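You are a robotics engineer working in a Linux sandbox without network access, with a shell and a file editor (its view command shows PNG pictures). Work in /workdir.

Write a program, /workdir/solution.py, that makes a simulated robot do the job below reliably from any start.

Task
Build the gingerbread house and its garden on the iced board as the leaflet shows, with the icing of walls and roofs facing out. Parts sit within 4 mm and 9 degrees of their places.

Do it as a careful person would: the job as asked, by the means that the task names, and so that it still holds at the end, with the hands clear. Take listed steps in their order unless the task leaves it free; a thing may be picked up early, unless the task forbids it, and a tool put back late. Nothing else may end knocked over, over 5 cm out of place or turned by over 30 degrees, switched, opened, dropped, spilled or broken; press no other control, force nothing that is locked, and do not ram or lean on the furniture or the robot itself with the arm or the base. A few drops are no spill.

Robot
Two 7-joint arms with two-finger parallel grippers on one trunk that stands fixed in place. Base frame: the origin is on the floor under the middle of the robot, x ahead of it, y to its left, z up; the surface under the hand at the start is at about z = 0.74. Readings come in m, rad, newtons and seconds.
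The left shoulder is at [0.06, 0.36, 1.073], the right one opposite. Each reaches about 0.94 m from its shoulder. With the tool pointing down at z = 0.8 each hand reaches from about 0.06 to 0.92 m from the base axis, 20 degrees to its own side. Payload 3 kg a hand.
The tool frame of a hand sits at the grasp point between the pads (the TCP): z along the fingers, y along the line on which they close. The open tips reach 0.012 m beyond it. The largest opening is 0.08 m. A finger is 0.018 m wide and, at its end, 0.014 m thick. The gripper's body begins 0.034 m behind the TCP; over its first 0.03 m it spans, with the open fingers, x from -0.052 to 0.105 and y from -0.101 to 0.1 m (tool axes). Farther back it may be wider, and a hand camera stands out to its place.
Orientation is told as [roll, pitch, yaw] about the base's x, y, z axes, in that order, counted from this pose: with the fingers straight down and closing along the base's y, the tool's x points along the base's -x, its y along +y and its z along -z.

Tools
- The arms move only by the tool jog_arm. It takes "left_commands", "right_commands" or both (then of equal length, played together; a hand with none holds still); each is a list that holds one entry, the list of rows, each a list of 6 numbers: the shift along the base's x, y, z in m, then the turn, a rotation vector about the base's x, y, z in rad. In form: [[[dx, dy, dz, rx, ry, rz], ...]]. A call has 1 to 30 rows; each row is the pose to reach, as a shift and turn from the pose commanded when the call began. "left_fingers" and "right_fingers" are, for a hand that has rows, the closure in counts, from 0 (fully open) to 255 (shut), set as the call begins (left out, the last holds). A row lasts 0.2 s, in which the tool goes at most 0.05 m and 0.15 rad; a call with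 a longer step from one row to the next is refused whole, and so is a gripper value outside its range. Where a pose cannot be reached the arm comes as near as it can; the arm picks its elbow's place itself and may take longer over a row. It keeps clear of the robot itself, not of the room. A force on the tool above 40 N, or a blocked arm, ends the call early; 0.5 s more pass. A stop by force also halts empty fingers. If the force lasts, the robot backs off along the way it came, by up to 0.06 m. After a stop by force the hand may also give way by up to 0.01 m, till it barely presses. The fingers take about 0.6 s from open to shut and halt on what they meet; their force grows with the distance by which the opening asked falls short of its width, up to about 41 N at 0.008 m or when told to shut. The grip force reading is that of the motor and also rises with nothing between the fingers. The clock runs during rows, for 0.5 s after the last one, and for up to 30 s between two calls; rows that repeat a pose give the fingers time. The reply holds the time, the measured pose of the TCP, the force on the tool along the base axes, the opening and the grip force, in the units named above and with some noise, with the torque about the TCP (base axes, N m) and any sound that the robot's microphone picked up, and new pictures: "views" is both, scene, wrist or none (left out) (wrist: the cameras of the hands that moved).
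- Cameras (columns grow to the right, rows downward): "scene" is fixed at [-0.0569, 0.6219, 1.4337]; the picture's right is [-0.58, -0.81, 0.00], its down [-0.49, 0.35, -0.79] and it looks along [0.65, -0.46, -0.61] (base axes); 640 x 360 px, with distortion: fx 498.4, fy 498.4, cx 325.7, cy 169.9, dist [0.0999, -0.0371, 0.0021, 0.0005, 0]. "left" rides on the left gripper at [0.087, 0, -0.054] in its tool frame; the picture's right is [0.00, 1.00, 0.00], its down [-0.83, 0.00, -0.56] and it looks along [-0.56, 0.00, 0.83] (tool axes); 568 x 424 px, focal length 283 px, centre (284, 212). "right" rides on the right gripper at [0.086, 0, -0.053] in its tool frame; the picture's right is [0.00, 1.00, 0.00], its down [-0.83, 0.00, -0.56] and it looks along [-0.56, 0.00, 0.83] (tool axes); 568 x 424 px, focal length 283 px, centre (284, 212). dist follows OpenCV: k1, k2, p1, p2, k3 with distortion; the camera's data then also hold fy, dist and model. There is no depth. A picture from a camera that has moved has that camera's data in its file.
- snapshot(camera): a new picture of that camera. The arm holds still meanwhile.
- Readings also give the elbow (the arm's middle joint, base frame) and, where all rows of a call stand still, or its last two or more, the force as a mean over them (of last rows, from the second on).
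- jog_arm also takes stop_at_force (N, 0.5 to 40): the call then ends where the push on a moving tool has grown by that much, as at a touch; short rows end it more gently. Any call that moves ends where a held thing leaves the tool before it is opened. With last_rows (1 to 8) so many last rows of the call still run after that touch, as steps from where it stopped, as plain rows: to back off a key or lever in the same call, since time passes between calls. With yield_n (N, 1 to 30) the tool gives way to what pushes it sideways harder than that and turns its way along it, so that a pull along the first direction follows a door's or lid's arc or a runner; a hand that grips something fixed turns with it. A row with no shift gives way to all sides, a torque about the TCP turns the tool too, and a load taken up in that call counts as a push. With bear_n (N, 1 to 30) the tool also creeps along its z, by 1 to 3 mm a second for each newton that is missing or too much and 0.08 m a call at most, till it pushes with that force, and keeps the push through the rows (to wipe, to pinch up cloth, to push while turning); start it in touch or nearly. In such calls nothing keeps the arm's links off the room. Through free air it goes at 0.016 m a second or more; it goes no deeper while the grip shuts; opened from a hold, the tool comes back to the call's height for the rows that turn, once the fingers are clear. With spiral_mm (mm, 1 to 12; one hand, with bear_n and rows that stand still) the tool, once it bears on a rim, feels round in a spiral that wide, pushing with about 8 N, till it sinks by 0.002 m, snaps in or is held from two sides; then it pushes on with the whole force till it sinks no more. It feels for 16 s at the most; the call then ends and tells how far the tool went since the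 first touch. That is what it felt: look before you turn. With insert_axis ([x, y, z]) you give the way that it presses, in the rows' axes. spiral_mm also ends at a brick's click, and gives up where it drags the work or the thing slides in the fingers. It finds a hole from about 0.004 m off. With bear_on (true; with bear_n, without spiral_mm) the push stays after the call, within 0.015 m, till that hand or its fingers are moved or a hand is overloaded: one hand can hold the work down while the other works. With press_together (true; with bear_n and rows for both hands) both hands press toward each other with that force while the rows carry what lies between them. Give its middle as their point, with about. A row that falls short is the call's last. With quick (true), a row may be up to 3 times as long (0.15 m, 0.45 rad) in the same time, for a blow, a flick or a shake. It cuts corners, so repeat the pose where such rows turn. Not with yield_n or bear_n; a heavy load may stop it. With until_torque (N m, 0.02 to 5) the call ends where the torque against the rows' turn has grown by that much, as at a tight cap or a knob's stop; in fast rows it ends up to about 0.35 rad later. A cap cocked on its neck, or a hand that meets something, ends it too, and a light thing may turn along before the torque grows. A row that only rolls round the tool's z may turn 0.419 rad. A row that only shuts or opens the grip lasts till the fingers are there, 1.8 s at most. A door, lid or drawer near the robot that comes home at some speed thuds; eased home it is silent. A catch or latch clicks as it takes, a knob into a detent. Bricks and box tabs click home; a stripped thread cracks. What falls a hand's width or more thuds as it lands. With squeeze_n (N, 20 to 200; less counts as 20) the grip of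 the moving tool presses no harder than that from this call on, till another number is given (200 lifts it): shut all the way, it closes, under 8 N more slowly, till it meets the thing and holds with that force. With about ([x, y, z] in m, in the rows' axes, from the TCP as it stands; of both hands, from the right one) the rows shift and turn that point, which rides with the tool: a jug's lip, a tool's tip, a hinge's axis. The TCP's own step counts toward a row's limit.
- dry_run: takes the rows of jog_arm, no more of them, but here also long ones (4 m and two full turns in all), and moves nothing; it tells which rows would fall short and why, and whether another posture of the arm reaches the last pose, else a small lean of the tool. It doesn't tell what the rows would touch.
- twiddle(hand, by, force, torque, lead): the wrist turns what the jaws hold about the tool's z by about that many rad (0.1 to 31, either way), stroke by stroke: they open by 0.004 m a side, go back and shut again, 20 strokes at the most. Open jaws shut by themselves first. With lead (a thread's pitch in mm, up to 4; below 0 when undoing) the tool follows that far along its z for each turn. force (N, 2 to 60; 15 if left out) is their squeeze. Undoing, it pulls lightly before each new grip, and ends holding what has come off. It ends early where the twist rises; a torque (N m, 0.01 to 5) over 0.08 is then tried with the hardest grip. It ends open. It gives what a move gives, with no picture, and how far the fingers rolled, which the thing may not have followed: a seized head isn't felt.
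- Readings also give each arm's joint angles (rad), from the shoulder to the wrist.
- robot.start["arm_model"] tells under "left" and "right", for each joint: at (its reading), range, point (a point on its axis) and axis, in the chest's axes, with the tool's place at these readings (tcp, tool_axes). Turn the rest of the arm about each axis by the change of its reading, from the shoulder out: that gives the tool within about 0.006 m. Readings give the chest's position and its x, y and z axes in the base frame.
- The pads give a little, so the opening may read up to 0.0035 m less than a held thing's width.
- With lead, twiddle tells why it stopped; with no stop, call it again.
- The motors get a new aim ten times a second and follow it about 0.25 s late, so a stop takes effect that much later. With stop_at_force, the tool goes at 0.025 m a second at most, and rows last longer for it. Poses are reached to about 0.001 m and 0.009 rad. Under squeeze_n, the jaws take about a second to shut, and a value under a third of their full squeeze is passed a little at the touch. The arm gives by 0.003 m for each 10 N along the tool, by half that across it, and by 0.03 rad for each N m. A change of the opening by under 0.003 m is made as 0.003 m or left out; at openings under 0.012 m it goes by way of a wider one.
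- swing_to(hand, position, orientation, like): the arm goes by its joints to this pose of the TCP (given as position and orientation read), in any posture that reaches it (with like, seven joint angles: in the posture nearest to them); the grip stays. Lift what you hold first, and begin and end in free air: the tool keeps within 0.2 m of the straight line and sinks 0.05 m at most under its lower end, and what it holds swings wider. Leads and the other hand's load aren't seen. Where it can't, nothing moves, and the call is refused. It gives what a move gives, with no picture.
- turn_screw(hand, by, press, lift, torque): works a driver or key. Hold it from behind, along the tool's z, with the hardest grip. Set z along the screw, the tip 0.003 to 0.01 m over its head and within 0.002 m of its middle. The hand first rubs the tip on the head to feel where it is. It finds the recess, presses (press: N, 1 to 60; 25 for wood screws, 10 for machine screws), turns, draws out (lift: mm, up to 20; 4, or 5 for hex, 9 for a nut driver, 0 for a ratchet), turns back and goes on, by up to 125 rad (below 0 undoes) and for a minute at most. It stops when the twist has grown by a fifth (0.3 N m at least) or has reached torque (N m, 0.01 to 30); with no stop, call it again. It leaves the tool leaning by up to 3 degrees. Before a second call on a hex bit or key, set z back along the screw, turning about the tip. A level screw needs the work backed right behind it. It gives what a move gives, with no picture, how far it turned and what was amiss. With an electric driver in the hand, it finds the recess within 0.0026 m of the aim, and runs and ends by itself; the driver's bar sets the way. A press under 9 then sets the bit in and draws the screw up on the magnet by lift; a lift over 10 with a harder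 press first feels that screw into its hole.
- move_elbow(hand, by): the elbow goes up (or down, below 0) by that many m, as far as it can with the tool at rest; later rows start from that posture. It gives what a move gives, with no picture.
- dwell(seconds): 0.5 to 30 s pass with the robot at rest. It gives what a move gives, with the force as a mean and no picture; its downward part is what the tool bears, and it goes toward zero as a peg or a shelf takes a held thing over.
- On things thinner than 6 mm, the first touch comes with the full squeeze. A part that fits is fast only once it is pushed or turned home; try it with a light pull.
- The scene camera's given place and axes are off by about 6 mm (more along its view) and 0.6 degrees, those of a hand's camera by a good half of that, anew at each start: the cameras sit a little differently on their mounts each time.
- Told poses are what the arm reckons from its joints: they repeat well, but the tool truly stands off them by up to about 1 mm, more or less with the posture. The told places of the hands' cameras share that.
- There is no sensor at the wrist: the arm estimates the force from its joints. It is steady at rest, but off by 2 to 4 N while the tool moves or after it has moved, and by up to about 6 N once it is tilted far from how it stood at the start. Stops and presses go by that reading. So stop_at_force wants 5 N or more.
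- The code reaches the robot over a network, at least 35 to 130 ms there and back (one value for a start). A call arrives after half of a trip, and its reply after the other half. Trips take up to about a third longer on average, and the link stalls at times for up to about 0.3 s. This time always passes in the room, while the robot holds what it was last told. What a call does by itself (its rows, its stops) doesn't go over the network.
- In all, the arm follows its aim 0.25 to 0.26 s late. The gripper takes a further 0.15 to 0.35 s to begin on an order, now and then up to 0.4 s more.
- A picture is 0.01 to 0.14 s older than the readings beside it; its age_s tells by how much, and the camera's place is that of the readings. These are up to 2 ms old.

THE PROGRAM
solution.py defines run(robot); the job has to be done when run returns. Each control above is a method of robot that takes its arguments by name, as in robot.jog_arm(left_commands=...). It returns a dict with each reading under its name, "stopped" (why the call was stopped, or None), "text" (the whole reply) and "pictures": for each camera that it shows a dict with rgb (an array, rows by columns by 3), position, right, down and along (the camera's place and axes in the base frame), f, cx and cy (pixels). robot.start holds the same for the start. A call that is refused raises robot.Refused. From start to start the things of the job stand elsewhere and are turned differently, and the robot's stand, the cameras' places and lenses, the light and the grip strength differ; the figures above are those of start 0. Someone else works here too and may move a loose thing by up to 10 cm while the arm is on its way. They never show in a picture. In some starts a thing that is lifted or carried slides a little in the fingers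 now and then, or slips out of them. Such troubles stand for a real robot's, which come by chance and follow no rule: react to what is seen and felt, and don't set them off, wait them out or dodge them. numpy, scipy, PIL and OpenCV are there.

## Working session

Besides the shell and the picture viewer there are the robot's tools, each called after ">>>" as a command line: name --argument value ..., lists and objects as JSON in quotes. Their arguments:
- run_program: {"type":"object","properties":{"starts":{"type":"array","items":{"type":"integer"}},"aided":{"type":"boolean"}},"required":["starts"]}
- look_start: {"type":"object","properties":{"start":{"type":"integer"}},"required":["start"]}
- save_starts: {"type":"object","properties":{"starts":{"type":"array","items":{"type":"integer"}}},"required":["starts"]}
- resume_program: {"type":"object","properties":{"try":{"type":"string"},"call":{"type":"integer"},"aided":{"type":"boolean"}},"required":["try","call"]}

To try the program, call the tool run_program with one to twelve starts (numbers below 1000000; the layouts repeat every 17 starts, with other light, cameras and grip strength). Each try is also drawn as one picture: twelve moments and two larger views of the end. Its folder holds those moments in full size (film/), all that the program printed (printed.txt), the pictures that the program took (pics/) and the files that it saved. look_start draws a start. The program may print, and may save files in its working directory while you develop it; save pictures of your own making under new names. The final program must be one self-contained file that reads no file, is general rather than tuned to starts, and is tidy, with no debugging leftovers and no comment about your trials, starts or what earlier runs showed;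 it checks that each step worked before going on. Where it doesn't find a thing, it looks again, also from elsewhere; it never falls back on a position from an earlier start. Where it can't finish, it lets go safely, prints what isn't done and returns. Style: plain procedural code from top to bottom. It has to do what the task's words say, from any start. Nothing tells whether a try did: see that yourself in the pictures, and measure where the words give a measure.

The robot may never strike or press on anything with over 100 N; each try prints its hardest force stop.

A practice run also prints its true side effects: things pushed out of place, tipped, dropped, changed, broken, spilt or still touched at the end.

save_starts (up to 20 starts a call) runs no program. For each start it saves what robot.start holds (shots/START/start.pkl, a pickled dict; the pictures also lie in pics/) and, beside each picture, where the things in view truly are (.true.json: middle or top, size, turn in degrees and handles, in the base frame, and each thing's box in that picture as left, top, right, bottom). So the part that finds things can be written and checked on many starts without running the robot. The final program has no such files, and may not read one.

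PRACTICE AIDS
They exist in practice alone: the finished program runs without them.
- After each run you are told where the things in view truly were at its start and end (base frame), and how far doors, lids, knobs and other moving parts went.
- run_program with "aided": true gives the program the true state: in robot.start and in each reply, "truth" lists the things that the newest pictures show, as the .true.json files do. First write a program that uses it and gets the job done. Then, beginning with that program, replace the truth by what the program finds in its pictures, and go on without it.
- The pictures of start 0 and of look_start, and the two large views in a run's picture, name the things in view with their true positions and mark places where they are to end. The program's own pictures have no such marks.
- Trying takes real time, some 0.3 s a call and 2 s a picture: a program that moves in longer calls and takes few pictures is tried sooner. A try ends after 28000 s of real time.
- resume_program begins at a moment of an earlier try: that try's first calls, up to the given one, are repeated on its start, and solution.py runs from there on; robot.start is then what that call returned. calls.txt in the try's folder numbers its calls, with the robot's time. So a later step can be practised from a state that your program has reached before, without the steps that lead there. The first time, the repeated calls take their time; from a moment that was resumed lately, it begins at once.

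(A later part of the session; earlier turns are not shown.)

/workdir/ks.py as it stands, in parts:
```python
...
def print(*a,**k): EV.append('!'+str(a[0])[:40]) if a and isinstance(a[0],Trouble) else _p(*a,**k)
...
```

>>> run_program --starts '[200,201,202,203,204,205]'

```text
start 200: the program ran to its end; ended at 1350 s after 719 calls; force stops 0; side effects: none; picture: runs/046_start200/film.png
truly, at the start (base frame, m): gingerbread side wall middle [0.73, 0.345, 0.781], turned -90.0 degrees; gingerbread side wall middle [0.73, -0.145, 0.781], turned -90.0 degrees; gingerbread door gable middle [0.805, 0.345, 0.796], turned -90.0 degrees; gingerbread window gable middle [0.805, -0.145, 0.796], turned -90.0 degrees; gingerbread roof middle [0.523, 0.354, 0.75], turned 118.0 degrees; gingerbread roof middle [0.538, -0.205, 0.75], turned -17.0 degrees; gingerbread ridge middle [0.66, 0.345, 0.763], turned -90.0 degrees; gingerbread chimney middle [0.762, 0.554, 0.76], turned -25.0 degrees; gingerbread door middle [0.59, -0.31, 0.769], turned -90.0 degrees; tall fir foot middle [0.73, 0.485, 0.788], turned -90.0 degrees; tall fir tip middle [0.805, 0.485, 0.79], turned -90.0 degrees; short fir foot middle [0.73, -0.285, 0.776], turned -90.0 degrees; short fir tip middle [0.805, -0.285, 0.777], turned -90.0 degrees; gingerbread fence middle [0.66, -0.12, 0.764], turned -90.0 degrees; gingerbread fence middle [0.66, -0.23, 0.764], turned -90.0 degrees; gumdrop middle [0.59, 0.586, 0.752], turned -98.0 degrees
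truly, at the end (base frame, m): gingerbread side wall middle [0.71, 0.132, 0.791], turned 180.0 degrees; gingerbread side wall middle [0.71, 0.066, 0.791], turned 0.0 degrees; gingerbread door gable middle [0.667, 0.1, 0.814], turned -90.0 degrees; gingerbread window gable middle [0.753, 0.1, 0.814], turned 90.0 degrees; gingerbread roof middle [0.71, 0.136, 0.848], turned 90.0 degrees; gingerbread roof middle [0.711, 0.064, 0.848], turned -90.0 degrees; gingerbread ridge middle [0.71, 0.1, 0.865], turned 0.0 degrees; gingerbread chimney middle [0.711, 0.1, 0.89], turned -90.0 degrees; gingerbread door middle [0.643, 0.104, 0.779], turned 35.0 degrees; tall fir foot middle [0.709, 0.208, 0.798], turned -91.0 degrees; tall fir tip middle [0.709, 0.208, 0.808], turned -1.0 degrees; short fir foot middle [0.709, -0.007, 0.786], turned -89.0 degrees; short fir tip middle [0.709, -0.007, 0.795], turned 1.0 degrees; gingerbread fence middle [0.58, 0.193, 0.774], turned -90.0 degrees; gingerbread fence middle [0.58, 0.007, 0.774], turned -90.0 degrees; gumdrop middle [0.613, 0.07, 0.766], turned 115.0 degrees
The house and its garden are built.

start 201: the program ran to its end; ended at 4789 s after 2262 calls; force stops 0; side effects: none; picture: runs/046_start201/film.png
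truly, at the start (base frame, m): gingerbread side wall middle [0.63, 0.395, 0.781], turned -90.0 degrees; gingerbread side wall middle [0.63, -0.095, 0.781], turned -90.0 degrees; gingerbread door gable middle [0.705, 0.395, 0.796], turned -90.0 degrees; gingerbread window gable middle [0.705, -0.095, 0.796], turned -90.0 degrees; gingerbread roof middle [0.507, 0.59, 0.75], turned -40.0 degrees; gingerbread roof middle [0.484, -0.091, 0.75], turned 14.0 degrees; gingerbread ridge middle [0.56, 0.395, 0.763], turned -90.0 degrees; gingerbread chimney middle [0.781, 0.375, 0.76], turned -131.0 degrees; gingerbread door middle [0.49, -0.26, 0.769], turned -90.0 degrees; tall fir foot middle [0.63, 0.535, 0.788], turned -90.0 degrees; tall fir tip middle [0.705, 0.535, 0.79], turned -90.0 degrees; short fir foot middle [0.63, -0.235, 0.776], turned -90.0 degrees; short fir tip middle [0.705, -0.235, 0.777], turned -90.0 degrees; gingerbread fence middle [0.56, -0.07, 0.764], turned -90.0 degrees; gingerbread fence middle [0.56, -0.18, 0.764], turned -90.0 degrees; gumdrop middle [0.459, 0.478, 0.752], turned 9.0 degrees
truly, at the end (base frame, m): gingerbread side wall middle [0.61, 0.182, 0.791], turned 180.0 degrees; gingerbread side wall middle [0.61, 0.116, 0.791], turned 0.0 degrees; gingerbread door gable middle [0.567, 0.148, 0.814], turned -90.0 degrees; gingerbread window gable middle [0.653, 0.148, 0.814], turned 90.0 degrees; gingerbread roof middle [0.613, 0.112, 0.848], turned -90.0 degrees; gingerbread roof middle [0.609, 0.184, 0.848], turned 90.0 degrees; gingerbread ridge middle [0.609, 0.148, 0.865], turned 0.0 degrees; gingerbread chimney middle [0.609, 0.149, 0.89], turned 90.0 degrees; gingerbread door middle [0.543, 0.156, 0.779], turned 35.0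 degrees; tall fir foot middle [0.611, 0.258, 0.798], turned -90.0 degrees; tall fir tip middle [0.61, 0.258, 0.808], turned 0.0 degrees; short fir foot middle [0.61, 0.042, 0.786], turned -90.0 degrees; short fir tip middle [0.61, 0.041, 0.795], turned 0.0 degrees; gingerbread fence middle [0.48, 0.243, 0.774], turned -90.0 degrees; gingerbread fence middle [0.48, 0.057, 0.774], turned -90.0 degrees; gumdrop middle [0.511, 0.18, 0.766], turned 85.0 degrees
the side wall slipped out of the left hand
the red gumdrop may have tipped over
the short fir foot is not seen well where it was let go
the chimney has swung in the left hand
the short fir foot has slid too far in the left hand
the short fir foot is not seen well where it was let go
the short fir foot has slid too far in the left hand
the short fir foot is not seen well in the left hand
the short fir foot is not seen where it was
the short fir foot slipped out of the left hand
the short fir foot is not seen where it was
the left hand did not get hold of the short fir foot: the fingers shut to 46 mm
the short fir foot is not seen where it was
the right hand did not get hold of the short fir foot: the fingers shut to 47 mm
the short fir foot slipped out of the left hand
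the left hand was stopped on its way: stopped in row 1 (left hand): the held thing left the tool; the commanded pose is now the measured one
the short fir foot is not seen well in the right hand
the short fir foot is not seen well in the right hand
The house and its garden are built.

start 202: the program ran to its end; ended at 2621 s after 1352 calls; force stops 0; side effects: none; picture: runs/046_start202/film.png
truly, at the start (base frame, m): gingerbread side wall middle [0.78, 0.345, 0.781], turned -90.0 degrees; gingerbread side wall middle [0.78, -0.145, 0.781], turned -90.0 degrees; gingerbread door gable middle [0.855, 0.345, 0.796], turned -90.0 degrees; gingerbread window gable middle [0.855, -0.145, 0.796], turned -90.0 degrees; gingerbread roof middle [0.607, 0.377, 0.75], turned -121.0 degrees; gingerbread roof middle [0.609, -0.163, 0.75], turned 16.0 degrees; gingerbread ridge middle [0.71, 0.345, 0.763], turned -90.0 degrees; gingerbread chimney middle [0.885, 0.222, 0.76], turned 87.0 degrees; gingerbread door middle [0.64, -0.31, 0.769], turned -90.0 degrees; tall fir foot middle [0.78, 0.485, 0.788], turned -90.0 degrees; tall fir tip middle [0.855, 0.485, 0.79], turned -90.0 degrees; short fir foot middle [0.78, -0.285, 0.776], turned -90.0 degrees; short fir tip middle [0.855, -0.285, 0.777], turned -90.0 degrees; gingerbread fence middle [0.71, -0.12, 0.764], turned -90.0 degrees; gingerbread fence middle [0.71, -0.23, 0.764], turned -90.0 degrees; gumdrop middle [0.74, 0.402, 0.752], turned -60.0 degrees
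truly, at the end (base frame, m): gingerbread side wall middle [0.76, 0.133, 0.791], turned -180.0 degrees; gingerbread side wall middle [0.76, 0.067, 0.791], turned 0.0 degrees; gingerbread door gable middle [0.717, 0.1, 0.814], turned -90.0 degrees; gingerbread window gable middle [0.803, 0.1, 0.814], turned 90.0 degrees; gingerbread roof middle [0.76, 0.136, 0.848], turned 90.0 degrees; gingerbread roof middle [0.76, 0.064, 0.848], turned -90.0 degrees; gingerbread ridge middle [0.76, 0.1, 0.865], turned 0.0 degrees; gingerbread chimney middle [0.759, 0.099, 0.89], turned 90.0 degrees; gingerbread door middle [0.693, 0.105, 0.779], turned 35.0 degrees; tall fir foot middle [0.76, 0.208, 0.798], turned -90.0 degrees; tall fir tip middle [0.76, 0.208, 0.808], turned 0.0 degrees; short fir foot middle [0.76, -0.008, 0.786], turned -90.0 degrees; short fir tip middle [0.76, -0.007, 0.795], turned -179.0 degrees; gingerbread fence middle [0.63, 0.192, 0.774], turned 90.0 degrees; gingerbread fence middle [0.629, 0.007, 0.774], turned -90.0 degrees; gumdrop middle [0.663, 0.13, 0.766], turned -87.0 degrees
the short fir tip slipped out of the right hand
the short fir tip is not seen where it was
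the short fir tip has swung in the right hand
the short fir tip is not seen well in the right hand
the short fir tip is not seen well in the right hand
the short fir tip is not seen well in the left hand
the short fir tip is not seen well in the left hand
the short fir tip has swung in the left hand
the short fir tip is not seen well where it was let go
the short fir tip is not seen well where it was let go
the red gumdrop slipped out of the right hand
the red gumdrop may have tipped over
The house and its garden are built.

start 203: the program ran to its end; ended at 2512 s after 1337 calls; force stops 0; side effects: none; picture: runs/046_start203/film.png
truly, at the start (base frame, m): gingerbread side wall middle [0.68, 0.345, 0.781], turned -90.0 degrees; gingerbread side wall middle [0.68, -0.145, 0.781], turned -90.0 degrees; gingerbread door gable middle [0.755, 0.345, 0.796], turned -90.0 degrees; gingerbread window gable middle [0.755, -0.145, 0.796], turned -90.0 degrees; gingerbread roof middle [0.508, 0.464, 0.75], turned 158.0 degrees; gingerbread roof middle [0.488, -0.137, 0.75], turned 101.0 degrees; gingerbread ridge middle [0.61, 0.345, 0.763], turned -90.0 degrees; gingerbread chimney middle [0.83, 0.33, 0.76], turned -74.0 degrees; gingerbread door middle [0.54, -0.31, 0.769], turned -90.0 degrees; tall fir foot middle [0.68, 0.485, 0.788], turned -90.0 degrees; tall fir tip middle [0.755, 0.485, 0.79], turned -90.0 degrees; short fir foot middle [0.68, -0.285, 0.776], turned -90.0 degrees; short fir tip middle [0.755, -0.285, 0.777], turned -90.0 degrees; gingerbread fence middle [0.61, -0.12, 0.764], turned -90.0 degrees; gingerbread fence middle [0.61, -0.23, 0.764], turned -90.0 degrees; gumdrop middle [0.434, 0.256, 0.752], turned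 23.0 degrees
truly, at the end (base frame, m): gingerbread side wall middle [0.661, 0.133, 0.791], turned 180.0 degrees; gingerbread side wall middle [0.661, 0.067, 0.791], turned 0.0 degrees; gingerbread door gable middle [0.618, 0.101, 0.814], turned -90.0 degrees; gingerbread window gable middle [0.703, 0.101, 0.814], turned 90.0 degrees; gingerbread roof middle [0.662, 0.065, 0.848], turned -90.0 degrees; gingerbread roof middle [0.66, 0.137, 0.848], turned -90.0 degrees; gingerbread ridge middle [0.661, 0.101, 0.865], turned 0.0 degrees; gingerbread chimney middle [0.661, 0.101, 0.89], turned -90.0 degrees; gingerbread door middle [0.592, 0.105, 0.779], turned 35.0 degrees; tall fir foot middle [0.661, 0.208, 0.798], turned 90.0 degrees; tall fir tip middle [0.66, 0.208, 0.808], turned -1.0 degrees; short fir foot middle [0.66, -0.008, 0.786], turned -90.0 degrees; short fir tip middle [0.661, -0.008, 0.795], turned 0.0 degrees; gingerbread fence middle [0.53, 0.193, 0.774], turned -90.0 degrees; gingerbread fence middle [0.53, 0.007, 0.774], turned -90.0 degrees; gumdrop middle [0.562, 0.13, 0.766], turned -75.0 degrees
the tall fir foot is not seen well where it was let go
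the red gumdrop slipped out of the right hand
the red gumdrop has slid too far in the left hand
The house and its garden are built.

start 204: the program ran to its end; ended at 1725 s after 867 calls; force stops 1, the hardest at 40 N; side effects: none; picture: runs/046_start204/film.png
truly, at the start (base frame, m): gingerbread side wall middle [0.68, 0.295, 0.781], turned -90.0 degrees; gingerbread side wall middle [0.68, -0.195, 0.781], turned -90.0 degrees; gingerbread door gable middle [0.755, 0.295, 0.796], turned -90.0 degrees; gingerbread window gable middle [0.755, -0.195, 0.796], turned -90.0 degrees; gingerbread roof middle [0.545, 0.358, 0.75], turned -3.0 degrees; gingerbread roof middle [0.493, -0.23, 0.75], turned -70.0 degrees; gingerbread ridge middle [0.61, 0.295, 0.763], turned -90.0 degrees; gingerbread chimney middle [0.848, 0.258, 0.76], turned -26.0 degrees; gingerbread door middle [0.54, -0.36, 0.769], turned -90.0 degrees; tall fir foot middle [0.68, 0.435, 0.788], turned -90.0 degrees; tall fir tip middle [0.755, 0.435, 0.79], turned -90.0 degrees; short fir foot middle [0.68, -0.335, 0.776], turned -90.0 degrees; short fir tip middle [0.755, -0.335, 0.777], turned -90.0 degrees; gingerbread fence middle [0.61, -0.17, 0.764], turned -90.0 degrees; gingerbread fence middle [0.61, -0.28, 0.764], turned -90.0 degrees; gumdrop middle [0.731, 0.493, 0.752], turned 5.0 degrees
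truly, at the end (base frame, m): gingerbread side wall middle [0.659, 0.083, 0.791], turned -180.0 degrees; gingerbread side wall middle [0.659, 0.017, 0.791], turned 0.0 degrees; gingerbread door gable middle [0.617, 0.05, 0.814], turned -90.0 degrees; gingerbread window gable middle [0.703, 0.05, 0.814], turned 90.0 degrees; gingerbread roof middle [0.66, 0.086, 0.848], turned -90.0 degrees; gingerbread roof middle [0.66, 0.014, 0.848], turned 90.0 degrees; gingerbread ridge middle [0.66, 0.05, 0.865], turned 0.0 degrees; gingerbread chimney middle [0.661, 0.051, 0.89], turned -90.0 degrees; gingerbread door middle [0.592, 0.055, 0.779], turned 35.0 degrees; tall fir foot middle [0.661, 0.158, 0.798], turned -90.0 degrees; tall fir tip middle [0.66, 0.159, 0.808], turned 180.0 degrees; short fir foot middle [0.66, -0.058, 0.786], turned -90.0 degrees; short fir tip middle [0.66, -0.059, 0.795], turned 0.0 degrees; gingerbread fence middle [0.53, 0.143, 0.774], turned -90.0 degrees; gingerbread fence middle [0.53, -0.043, 0.774], turned -90.0 degrees; gumdrop middle [0.562, 0.08, 0.766], turned 122.0 degrees
the short fir foot has slid too far in the right hand
the tall fir tip slipped out of the left hand
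the tall fir tip slipped out of the left hand
The house and its garden are built.

start 205: the program ran to its end; ended at 1494 s after 831 calls; force stops 0; side effects: none; picture: runs/046_start205/film.png
truly, at the start (base frame, m): gingerbread side wall middle [0.78, 0.245, 0.781], turned -90.0 degrees; gingerbread side wall middle [0.78, -0.245, 0.781], turned -90.0 degrees; gingerbread door gable middle [0.855, 0.245, 0.796], turned -90.0 degrees; gingerbread window gable middle [0.855, -0.245, 0.796], turned -90.0 degrees; gingerbread roof middle [0.606, 0.279, 0.75], turned 33.0 degrees; gingerbread roof middle [0.531, -0.151, 0.75], turned 1.0 degrees; gingerbread ridge middle [0.71, 0.245, 0.763], turned -90.0 degrees; gingerbread chimney middle [0.649, 0.402, 0.76], turned -22.0 degrees; gingerbread door middle [0.64, -0.41, 0.769], turned -90.0 degrees; tall fir foot middle [0.78, 0.385, 0.788], turned -90.0 degrees; tall fir tip middle [0.855, 0.385, 0.79], turned -90.0 degrees; short fir foot middle [0.78, -0.385, 0.776], turned -90.0 degrees; short fir tip middle [0.855, -0.385, 0.777], turned -90.0 degrees; gingerbread fence middle [0.71, -0.22, 0.764], turned -90.0 degrees; gingerbread fence middle [0.71, -0.33, 0.764], turned -90.0 degrees; gumdrop middle [0.667, 0.182, 0.752], turned 169.0 degrees
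truly, at the end (base frame, m): gingerbread side wall middle [0.76, 0.033, 0.791], turned -180.0 degrees; gingerbread side wall middle [0.76, -0.033, 0.791], turned 0.0 degrees; gingerbread door gable middle [0.717, 0.0, 0.814], turned -90.0 degrees; gingerbread window gable middle [0.803, 0.0, 0.814], turned 90.0 degrees; gingerbread roof middle [0.76, 0.036, 0.848], turned -90.0 degrees; gingerbread roof middle [0.761, -0.036, 0.848], turned 90.0 degrees; gingerbread ridge middle [0.759, 0.0, 0.865], turned 0.0 degrees; gingerbread chimney middle [0.759, 0.0, 0.89], turned 90.0 degrees; gingerbread door middle [0.693, 0.005, 0.779], turned 35.0 degrees; tall fir foot middle [0.761, 0.108, 0.798], turned -90.0 degrees; tall fir tip middle [0.76, 0.109, 0.808], turned 0.0 degrees; short fir foot middle [0.761, -0.108, 0.786], turned -90.0 degrees; short fir tip middle [0.761, -0.108, 0.795], turned 1.0 degrees; gingerbread fence middle [0.63, 0.094, 0.774], turned -90.0 degrees; gingerbread fence middle [0.63, -0.093, 0.774], turned -90.0 degrees; gumdrop middle [0.662, 0.03, 0.766], turned -84.0 degrees
the short fir foot does not go in
the short fir foot does not go in
the right hand did not get hold of the short fir tip: the fingers shut to 22 mm
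The house and its garden are built.
```

```bash
cd /workdir; ls runs/046_start201 runs/046_start201/film; python -c "
from PIL import Image
im=Image.open('runs/046_start201/film.png');print(im.size)"; ls runs/046_start201/pics | tail -5;  ls runs/046_start201/pics | wc -l
```

```text
runs/046_start201:
calls.txt
film
film.png
pics
printed.txt
solution.py

runs/046_start201/film:
00_0s.png
01_83s.png
02_225s.png
03_447s.png
04_847s.png
05_1162s.png
06_1608s.png
07_2245s.png
08_3080s.png
09_3596s.png
10_4235s.png
11_4789s.png
(1280, 1000)
986_left.png
987_right.json
987_right.png
999_left.json
999_left.png
1154
```

View /workdir/runs/046_start201/film.png

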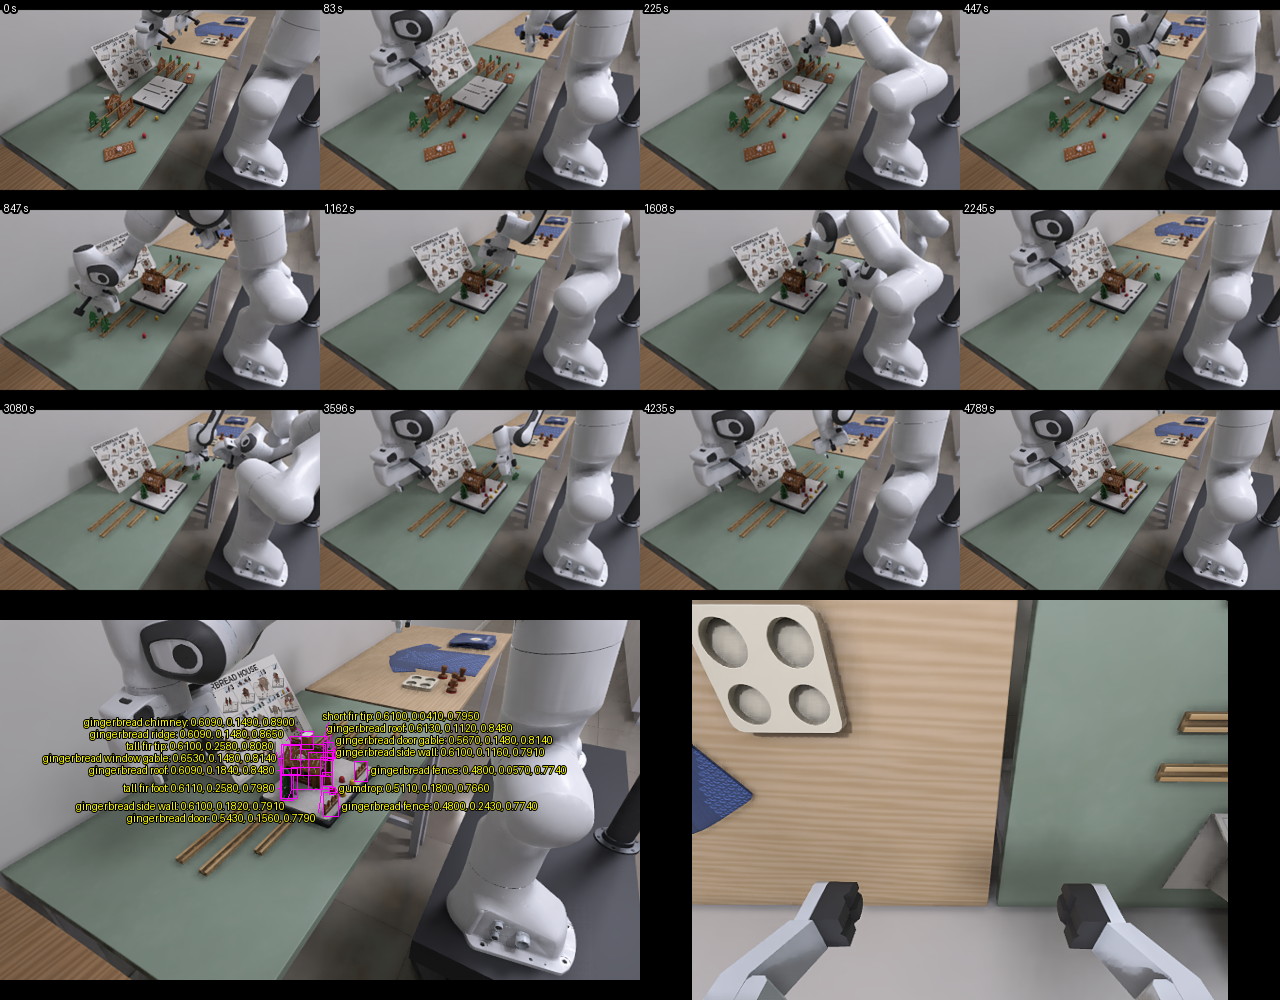

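```bash
cd /workdir; cat > endpics.py <<'E'
import sys,glob,os,cv2,numpy as np
rows=[]
for d in sorted(glob.glob(f'/workdir/runs/{sys.argv[1]}_start*')):
    fs=sorted(glob.glob(d+'/pics/*.png'),key=lambda f:int(os.path.basename(f).split('_')[0]))[-6:]
    ims=[cv2.imread(f)[::-1,::-1][50:380,120:450].copy() for f in (fs[0],fs[2],fs[3],fs[4],fs[5])]
    cv2.putText(ims[0],d[-3:],(5,20),0,0.7,(0,255,255),2)
    rows.append(np.hstack(ims))
for k in range(0,len(rows),3): cv2.imwrite(f'/workdir/pics/end{k//3}.png',np.vstack(rows[k:k+3]))
E
python endpics.py 046
```

```text
(no output)
```

View /workdir/pics/end0.png

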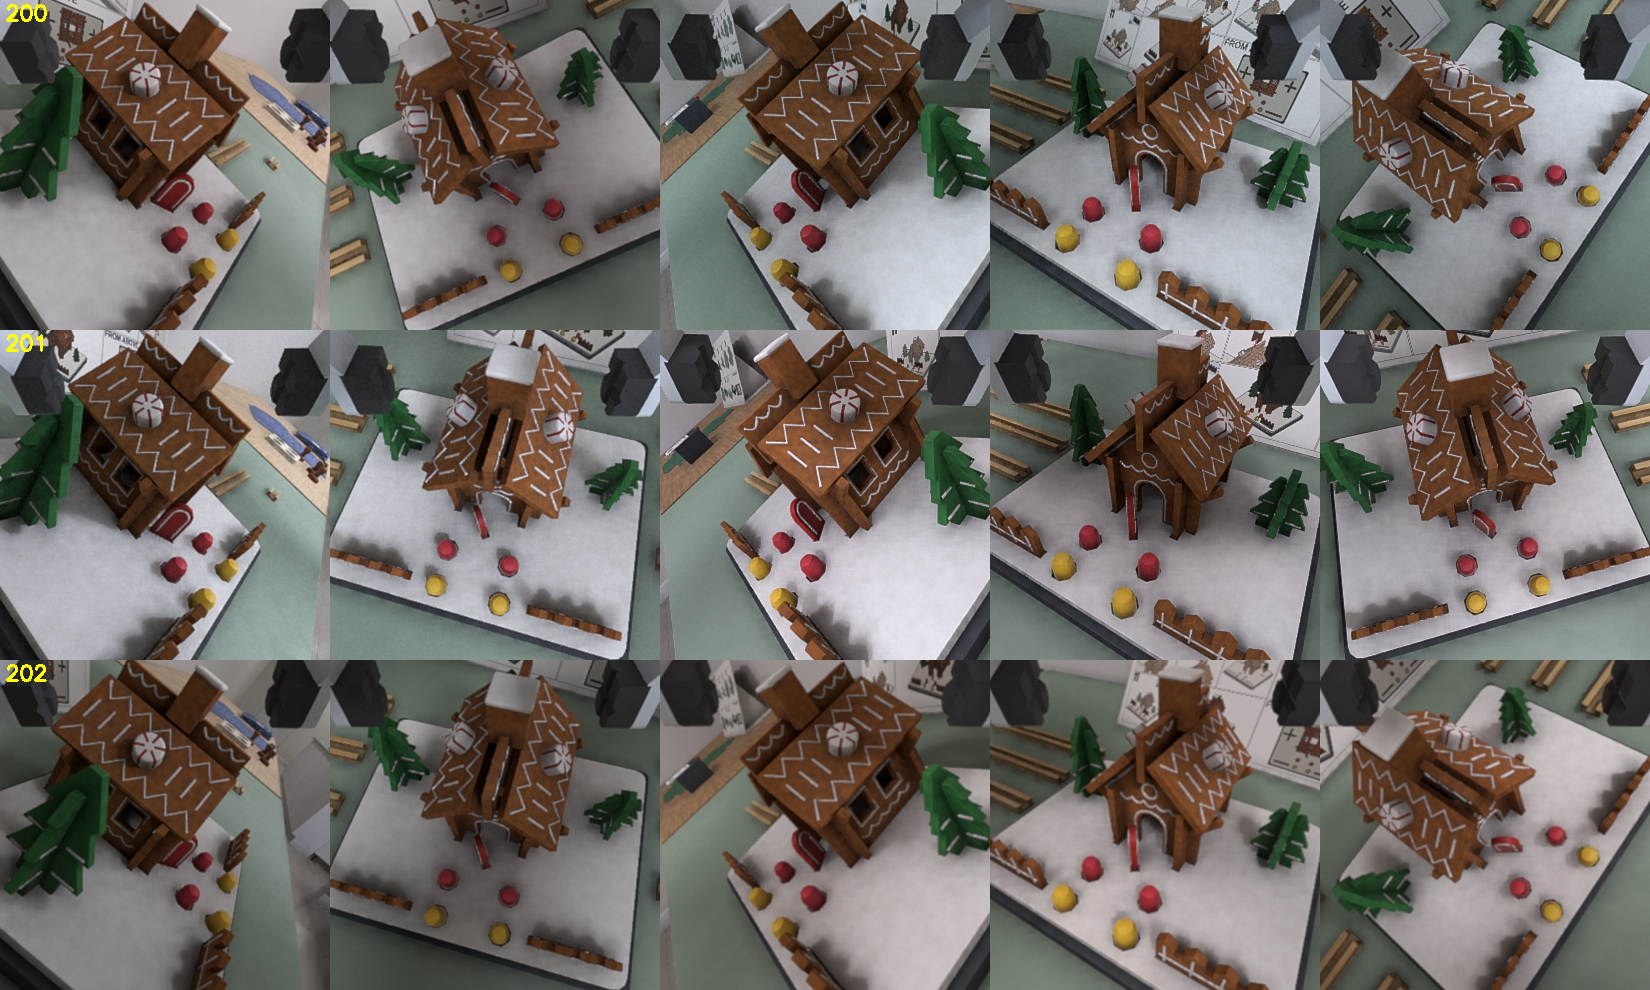

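View /workdir/pics/end1.png

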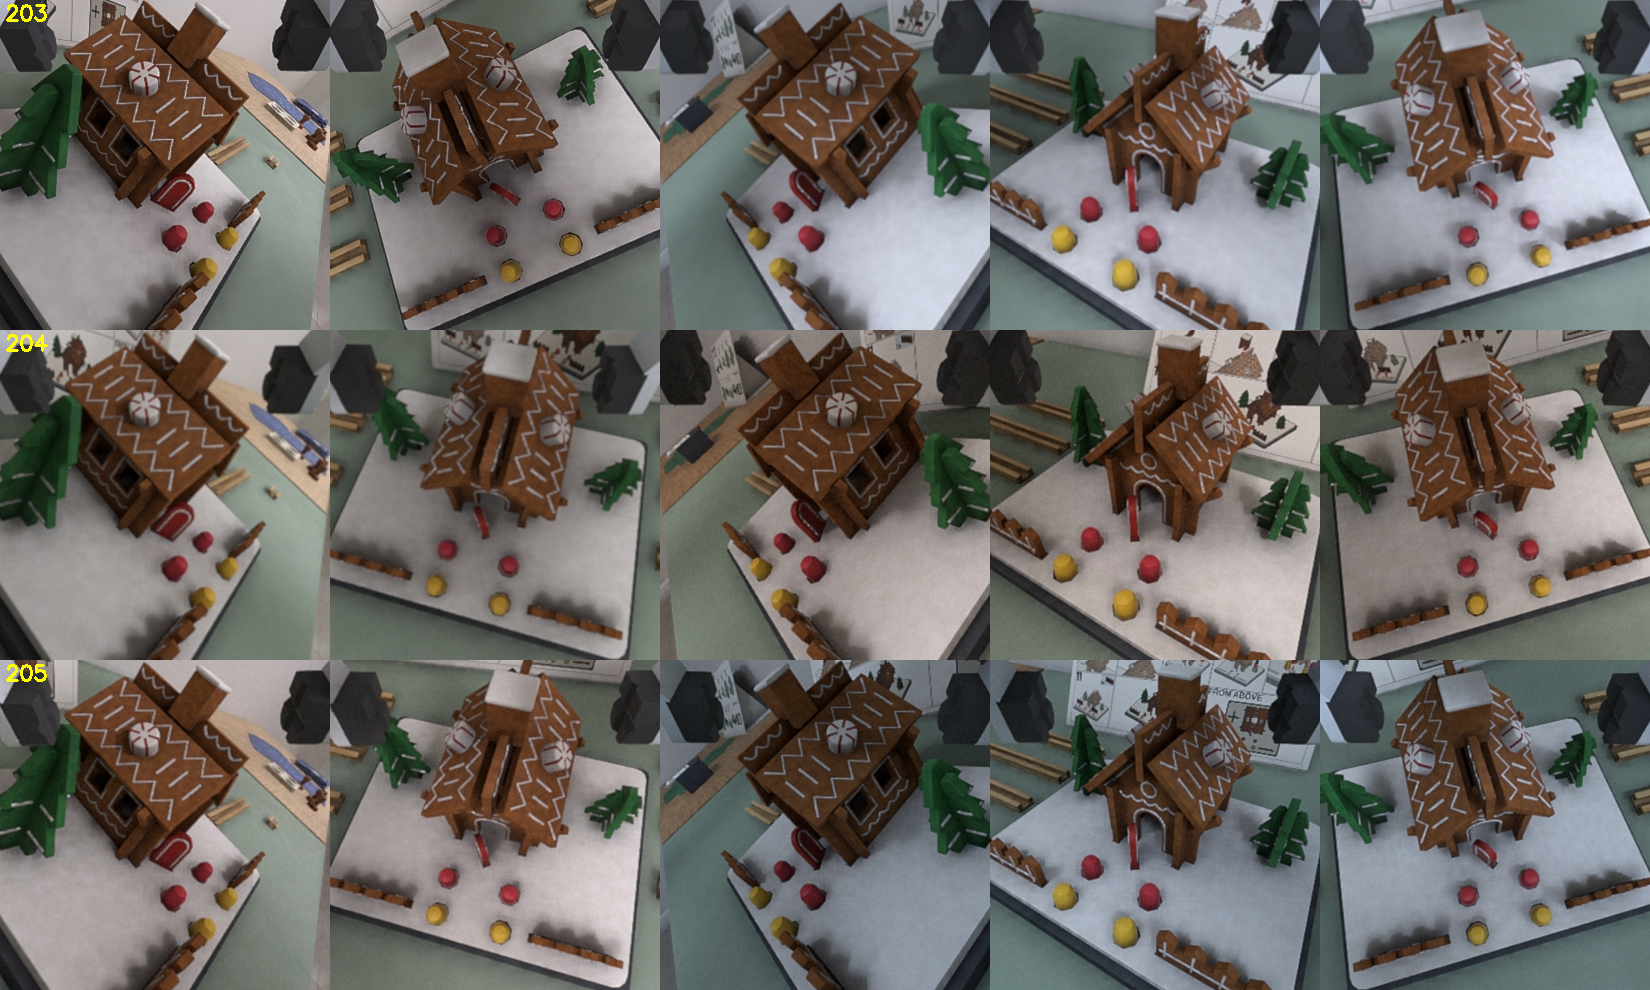

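>>> run_program --starts '[206,207,208,209,210,211]'

```text
start 206: the program ran to its end; ended at 1719 s after 890 calls; force stops 0; side effects: none; picture: runs/047_start206/film.png
truly, at the start (base frame, m): gingerbread side wall middle [0.68, 0.345, 0.781], turned -90.0 degrees; gingerbread side wall middle [0.68, -0.145, 0.781], turned -90.0 degrees; gingerbread door gable middle [0.755, 0.345, 0.796], turned -90.0 degrees; gingerbread window gable middle [0.755, -0.145, 0.796], turned -90.0 degrees; gingerbread roof middle [0.514, 0.424, 0.75], turned -45.0 degrees; gingerbread roof middle [0.49, -0.202, 0.75], turned -125.0 degrees; gingerbread ridge middle [0.61, 0.345, 0.763], turned -90.0 degrees; gingerbread chimney middle [0.901, 0.401, 0.76], turned -15.0 degrees; gingerbread door middle [0.54, -0.31, 0.769], turned -90.0 degrees; tall fir foot middle [0.68, 0.485, 0.788], turned -90.0 degrees; tall fir tip middle [0.755, 0.485, 0.79], turned -90.0 degrees; short fir foot middle [0.68, -0.285, 0.776], turned -90.0 degrees; short fir tip middle [0.755, -0.285, 0.777], turned -90.0 degrees; gingerbread fence middle [0.61, -0.12, 0.764], turned -90.0 degrees; gingerbread fence middle [0.61, -0.23, 0.764], turned -90.0 degrees; gumdrop middle [0.532, 0.554, 0.752], turned -95.0 degrees
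truly, at the end (base frame, m): gingerbread side wall middle [0.66, 0.133, 0.791], turned 180.0 degrees; gingerbread side wall middle [0.66, 0.067, 0.791], turned 0.0 degrees; gingerbread door gable middle [0.617, 0.1, 0.814], turned -90.0 degrees; gingerbread window gable middle [0.703, 0.1, 0.814], turned 90.0 degrees; gingerbread roof middle [0.659, 0.136, 0.848], turned -90.0 degrees; gingerbread roof middle [0.66, 0.064, 0.848], turned -90.0 degrees; gingerbread ridge middle [0.66, 0.1, 0.865], turned 0.0 degrees; gingerbread chimney middle [0.661, 0.099, 0.89], turned -90.0 degrees; gingerbread door middle [0.593, 0.106, 0.779], turned 35.0 degrees; tall fir foot middle [0.66, 0.208, 0.798], turned -90.0 degrees; tall fir tip middle [0.659, 0.208, 0.808], turned 0.0 degrees; short fir foot middle [0.66, -0.008, 0.786], turned -90.0 degrees; short fir tip middle [0.66, -0.007, 0.795], turned 0.0 degrees; gingerbread fence middle [0.53, 0.193, 0.774], turned -90.0 degrees; gingerbread fence middle [0.53, 0.007, 0.774], turned -90.0 degrees; gumdrop middle [0.562, 0.069, 0.766], turned 152.0 degrees
the chimney is not seen well where it was let go
the red gumdrop is not seen where it was
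The house and its garden are built.

start 207: the program ran to its end; ended at 2009 s after 1083 calls; force stops 0; side effects: none; picture: runs/047_start207/film.png
truly, at the start (base frame, m): gingerbread side wall middle [0.78, 0.245, 0.781], turned -90.0 degrees; gingerbread side wall middle [0.78, -0.245, 0.781], turned -90.0 degrees; gingerbread door gable middle [0.855, 0.245, 0.796], turned -90.0 degrees; gingerbread window gable middle [0.855, -0.245, 0.796], turned -90.0 degrees; gingerbread roof middle [0.579, 0.333, 0.75], turned 1.0 degrees; gingerbread roof middle [0.649, -0.55, 0.75], turned 121.0 degrees; gingerbread ridge middle [0.71, 0.245, 0.763], turned -90.0 degrees; gingerbread chimney middle [0.917, 0.288, 0.76], turned 94.0 degrees; gingerbread door middle [0.64, -0.41, 0.769], turned -90.0 degrees; tall fir foot middle [0.78, 0.385, 0.788], turned -90.0 degrees; tall fir tip middle [0.855, 0.385, 0.79], turned -90.0 degrees; short fir foot middle [0.78, -0.385, 0.776], turned -90.0 degrees; short fir tip middle [0.855, -0.385, 0.777], turned -90.0 degrees; gingerbread fence middle [0.71, -0.22, 0.764], turned -90.0 degrees; gingerbread fence middle [0.71, -0.33, 0.764], turned -90.0 degrees; gumdrop middle [0.687, 0.438, 0.752], turned 65.0 degrees
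truly, at the end (base frame, m): gingerbread side wall middle [0.76, -0.033, 0.791], turned 0.0 degrees; gingerbread door gable middle [0.718, 0.001, 0.814], turned -90.0 degrees; gingerbread window gable middle [0.804, 0.0, 0.814], turned 90.0 degrees; gingerbread roof middle [0.761, 0.036, 0.848], turned -90.0 degrees; gingerbread roof middle [0.758, -0.036, 0.848], turned -90.0 degrees; gingerbread ridge middle [0.761, 0.0, 0.865], turned 0.0 degrees; gingerbread chimney middle [0.76, 0.0, 0.89], turned 90.0 degrees; gingerbread door middle [0.693, 0.005, 0.779], turned 35.0 degrees; tall fir foot middle [0.761, 0.108, 0.798], turned -89.0 degrees; tall fir tip middle [0.761, 0.108, 0.808], turned 1.0 degrees; short fir foot middle [0.76, -0.108, 0.786], turned -90.0 degrees; short fir tip middle [0.76, -0.108, 0.795], turned 1.0 degrees; gingerbread fence middle [0.63, -0.092, 0.774], turned -90.0 degrees; gingerbread fence middle [0.63, 0.094, 0.774], turned -90.0 degrees; gumdrop middle [0.662, -0.03, 0.766], turned -116.0 degrees; gumdrop middle [0.662, 0.03, 0.766], turned 59.0 degrees
the roof is not seen where it was
the chimney is not seen where it was
the yellow gumdrop has slid too far in the left hand
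the fence is not seen where it was
The house and its garden are built.

start 208: the program ran to its end; ended at 1401 s after 767 calls; force stops 0; side effects: none; picture: runs/047_start208/film.png
truly, at the start (base frame, m): gingerbread side wall middle [0.73, 0.345, 0.781], turned -90.0 degrees; gingerbread side wall middle [0.73, -0.145, 0.781], turned -90.0 degrees; gingerbread door gable middle [0.805, 0.345, 0.796], turned -90.0 degrees; gingerbread window gable middle [0.805, -0.145, 0.796], turned -90.0 degrees; gingerbread roof middle [0.557, 0.586, 0.75], turned 120.0 degrees; gingerbread roof middle [0.545, -0.143, 0.75], turned 120.0 degrees; gingerbread ridge middle [0.66, 0.345, 0.763], turned -90.0 degrees; gingerbread chimney middle [0.595, 0.355, 0.76], turned 165.0 degrees; gingerbread door middle [0.59, -0.31, 0.769], turned -90.0 degrees; tall fir foot middle [0.73, 0.485, 0.788], turned -90.0 degrees; tall fir tip middle [0.805, 0.485, 0.79], turned -90.0 degrees; short fir foot middle [0.73, -0.285, 0.776], turned -90.0 degrees; short fir tip middle [0.805, -0.285, 0.777], turned -90.0 degrees; gingerbread fence middle [0.66, -0.12, 0.764], turned -90.0 degrees; gingerbread fence middle [0.66, -0.23, 0.764], turned -90.0 degrees; gumdrop middle [0.535, 0.284, 0.752], turned -78.0 degrees
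truly, at the end (base frame, m): gingerbread side wall middle [0.71, 0.133, 0.791], turned 180.0 degrees; gingerbread side wall middle [0.71, 0.067, 0.791], turned 0.0 degrees; gingerbread door gable middle [0.667, 0.101, 0.814], turned -90.0 degrees; gingerbread window gable middle [0.753, 0.101, 0.814], turned 90.0 degrees; gingerbread roof middle [0.71, 0.065, 0.848], turned -90.0 degrees; gingerbread roof middle [0.71, 0.137, 0.848], turned -90.0 degrees; gingerbread ridge middle [0.71, 0.101, 0.865], turned 0.0 degrees; gingerbread chimney middle [0.71, 0.101, 0.89], turned 90.0 degrees; gingerbread door middle [0.644, 0.105, 0.779], turned 35.0 degrees; tall fir foot middle [0.709, 0.208, 0.798], turned -90.0 degrees; tall fir tip middle [0.71, 0.208, 0.808], turned 0.0 degrees; short fir foot middle [0.71, -0.007, 0.786], turned -90.0 degrees; short fir tip middle [0.71, -0.007, 0.795], turned 0.0 degrees; gingerbread fence middle [0.58, 0.192, 0.774], turned -90.0 degrees; gingerbread fence middle [0.58, 0.008, 0.774], turned -90.0 degrees; gumdrop middle [0.612, 0.129, 0.766], turned -110.0 degrees
The house and its garden are built.

start 209: the program ran to its end; ended at 1411 s after 770 calls; force stops 0; side effects: none; picture: runs/047_start209/film.png
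truly, at the start (base frame, m): gingerbread side wall middle [0.68, 0.245, 0.781], turned -90.0 degrees; gingerbread side wall middle [0.68, -0.245, 0.781], turned -90.0 degrees; gingerbread door gable middle [0.755, 0.245, 0.796], turned -90.0 degrees; gingerbread window gable middle [0.755, -0.245, 0.796], turned -90.0 degrees; gingerbread roof middle [0.492, 0.261, 0.75], turned -33.0 degrees; gingerbread roof middle [0.481, -0.249, 0.75], turned 166.0 degrees; gingerbread ridge middle [0.61, 0.245, 0.763], turned -90.0 degrees; gingerbread chimney middle [0.835, 0.345, 0.76], turned 43.0 degrees; gingerbread door middle [0.54, -0.41, 0.769], turned -90.0 degrees; tall fir foot middle [0.68, 0.385, 0.788], turned -90.0 degrees; tall fir tip middle [0.755, 0.385, 0.79], turned -90.0 degrees; short fir foot middle [0.68, -0.385, 0.776], turned -90.0 degrees; short fir tip middle [0.755, -0.385, 0.777], turned -90.0 degrees; gingerbread fence middle [0.61, -0.22, 0.764], turned -90.0 degrees; gingerbread fence middle [0.61, -0.33, 0.764], turned -90.0 degrees; gumdrop middle [0.439, 0.41, 0.752], turned -3.0 degrees
truly, at the end (base frame, m): gingerbread side wall middle [0.66, 0.033, 0.791], turned -180.0 degrees; gingerbread side wall middle [0.66, -0.033, 0.791], turned 0.0 degrees; gingerbread door gable middle [0.617, 0.0, 0.814], turned -90.0 degrees; gingerbread window gable middle [0.703, 0.0, 0.814], turned 90.0 degrees; gingerbread roof middle [0.661, 0.036, 0.848], turned -90.0 degrees; gingerbread roof middle [0.66, -0.036, 0.848], turned 90.0 degrees; gingerbread ridge middle [0.66, 0.0, 0.865], turned 0.0 degrees; gingerbread chimney middle [0.66, 0.0, 0.89], turned 90.0 degrees; gingerbread door middle [0.593, 0.005, 0.779], turned 35.0 degrees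; tall fir foot middle [0.66, 0.108, 0.798], turned -90.0 degrees; tall fir tip middle [0.66, 0.108, 0.808], turned 0.0 degrees; short fir foot middle [0.66, -0.108, 0.786], turned -90.0 degrees; short fir tip middle [0.66, -0.108, 0.795], turned 0.0 degrees; gingerbread fence middle [0.53, 0.093, 0.774], turned -90.0 degrees; gingerbread fence middle [0.53, -0.093, 0.774], turned -90.0 degrees; gumdrop middle [0.562, -0.03, 0.766], turned 150.0 degrees
the right hand cannot make way
the red gumdrop has slid too far in the left hand
The house and its garden are built.

start 210: the program ran to its end; ended at 1601 s after 844 calls; force stops 0; side effects: none; picture: runs/047_start210/film.png
truly, at the start (base frame, m): gingerbread side wall middle [0.73, 0.395, 0.781], turned -90.0 degrees; gingerbread side wall middle [0.73, -0.095, 0.781], turned -90.0 degrees; gingerbread door gable middle [0.805, 0.395, 0.796], turned -90.0 degrees; gingerbread window gable middle [0.805, -0.095, 0.796], turned -90.0 degrees; gingerbread roof middle [0.531, 0.428, 0.75], turned -172.0 degrees; gingerbread roof middle [0.53, -0.09, 0.75], turned 34.0 degrees; gingerbread ridge middle [0.66, 0.395, 0.763], turned -90.0 degrees; gingerbread chimney middle [0.535, 0.534, 0.76], turned -123.0 degrees; gingerbread door middle [0.59, -0.26, 0.769], turned -90.0 degrees; tall fir foot middle [0.73, 0.535, 0.788], turned -90.0 degrees; tall fir tip middle [0.805, 0.535, 0.79], turned -90.0 degrees; short fir foot middle [0.73, -0.235, 0.776], turned -90.0 degrees; short fir tip middle [0.805, -0.235, 0.777], turned -90.0 degrees; gingerbread fence middle [0.66, -0.07, 0.764], turned -90.0 degrees; gingerbread fence middle [0.66, -0.18, 0.764], turned -90.0 degrees;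 gumdrop middle [0.506, 0.252, 0.752], turned -47.0 degrees
truly, at the end (base frame, m): gingerbread side wall middle [0.71, 0.183, 0.791], turned -179.0 degrees; gingerbread side wall middle [0.71, 0.117, 0.791], turned 0.0 degrees; gingerbread door gable middle [0.667, 0.15, 0.814], turned -90.0 degrees; gingerbread window gable middle [0.753, 0.15, 0.814], turned 90.0 degrees; gingerbread roof middle [0.71, 0.186, 0.848], turned 90.0 degrees; gingerbread roof middle [0.71, 0.114, 0.848], turned -90.0 degrees; gingerbread ridge middle [0.711, 0.15, 0.865], turned 0.0 degrees; gingerbread chimney middle [0.71, 0.15, 0.89], turned -90.0 degrees; gingerbread door middle [0.643, 0.156, 0.779], turned 35.0 degrees; tall fir foot middle [0.71, 0.258, 0.798], turned -90.0 degrees; tall fir tip middle [0.709, 0.257, 0.808], turned 0.0 degrees; short fir foot middle [0.709, 0.042, 0.786], turned -90.0 degrees; short fir tip middle [0.709, 0.042, 0.795], turned 0.0 degrees; gingerbread fence middle [0.581, 0.243, 0.774], turned -90.0 degrees; gingerbread fence middle [0.58, 0.057, 0.774], turned -90.0 degrees; gumdrop middle [0.611, 0.18, 0.766], turned -55.0 degrees
the yellow gumdrop has slid too far in the left hand
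The house and its garden are built.

start 211: the program ran to its end; ended at 1488 s after 823 calls; force stops 0; side effects: none; picture: runs/047_start211/film.png
truly, at the start (base frame, m): gingerbread side wall middle [0.78, 0.345, 0.781], turned -90.0 degrees; gingerbread side wall middle [0.78, -0.145, 0.781], turned -90.0 degrees; gingerbread door gable middle [0.855, 0.345, 0.796], turned -90.0 degrees; gingerbread window gable middle [0.855, -0.145, 0.796], turned -90.0 degrees; gingerbread roof middle [0.617, 0.506, 0.75], turned 159.0 degrees; gingerbread roof middle [0.597, -0.177, 0.75], turned 124.0 degrees; gingerbread ridge middle [0.71, 0.345, 0.763], turned -90.0 degrees; gingerbread chimney middle [0.67, 0.283, 0.76], turned 76.0 degrees; gingerbread door middle [0.64, -0.31, 0.769], turned -90.0 degrees; tall fir foot middle [0.78, 0.485, 0.788], turned -90.0 degrees; tall fir tip middle [0.855, 0.485, 0.79], turned -90.0 degrees; short fir foot middle [0.78, -0.285, 0.776], turned -90.0 degrees; short fir tip middle [0.855, -0.285, 0.777], turned -90.0 degrees; gingerbread fence middle [0.71, -0.12, 0.764], turned -90.0 degrees; gingerbread fence middle [0.71, -0.23, 0.764], turned -90.0 degrees; gumdrop middle [0.595, 0.311, 0.752], turned 82.0 degrees
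truly, at the end (base frame, m): gingerbread side wall middle [0.76, 0.133, 0.791], turned 180.0 degrees; gingerbread side wall middle [0.76, 0.067, 0.791], turned 0.0 degrees; gingerbread door gable middle [0.717, 0.1, 0.814], turned -90.0 degrees; gingerbread window gable middle [0.804, 0.1, 0.814], turned 90.0 degrees; gingerbread roof middle [0.761, 0.064, 0.848], turned -90.0 degrees; gingerbread roof middle [0.762, 0.136, 0.848], turned 90.0 degrees; gingerbread ridge middle [0.76, 0.1, 0.865], turned 0.0 degrees; gingerbread chimney middle [0.759, 0.099, 0.89], turned -89.0 degrees; gingerbread door middle [0.693, 0.105, 0.779], turned 35.0 degrees; tall fir foot middle [0.76, 0.208, 0.798], turned -90.0 degrees; tall fir tip middle [0.76, 0.208, 0.808], turned 180.0 degrees; short fir foot middle [0.76, -0.008, 0.786], turned -90.0 degrees; short fir tip middle [0.76, -0.008, 0.795], turned 0.0 degrees; gingerbread fence middle [0.63, 0.192, 0.774], turned -90.0 degrees; gingerbread fence middle [0.63, 0.007, 0.774], turned -90.0 degrees; gumdrop middle [0.662, 0.129, 0.766], turned 1.0 degrees
the chimney is not seen where it was
the tall fir foot does not go in
The house and its garden are built.
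```

```bash
cd /workdir; python endpics.py 047; md5sum solution.py runs/046_start200/solution.py runs/047_start211/solution.py; cat runs/046_start20[2-5]/printed.txt runs/047_*/printed.txt | grep -c "slipped out"; grep -c "slipped out" runs/046_*/printed.txt runs/047_*/printed.txt; grep -n -i "force\|stopped" runs/046_start204/calls.txt | grep -v stop_at_force | head -5 | cut -c1-250
```

```text
c46ca1d69d88e132f675ffd9e738737e  solution.py
c46ca1d69d88e132f675ffd9e738737e  runs/046_start200/solution.py
c46ca1d69d88e132f675ffd9e738737e  runs/047_start211/solution.py
5
runs/046_start200/printed.txt:0
runs/046_start201/printed.txt:3
runs/046_start202/printed.txt:2
runs/046_start203/printed.txt:1
runs/046_start204/printed.txt:2
runs/046_start205/printed.txt:0
runs/047_start206/printed.txt:0
runs/047_start207/printed.txt:0
runs/047_start208/printed.txt:0
runs/047_start209/printed.txt:0
runs/047_start210/printed.txt:0
runs/047_start211/printed.txt:0
```

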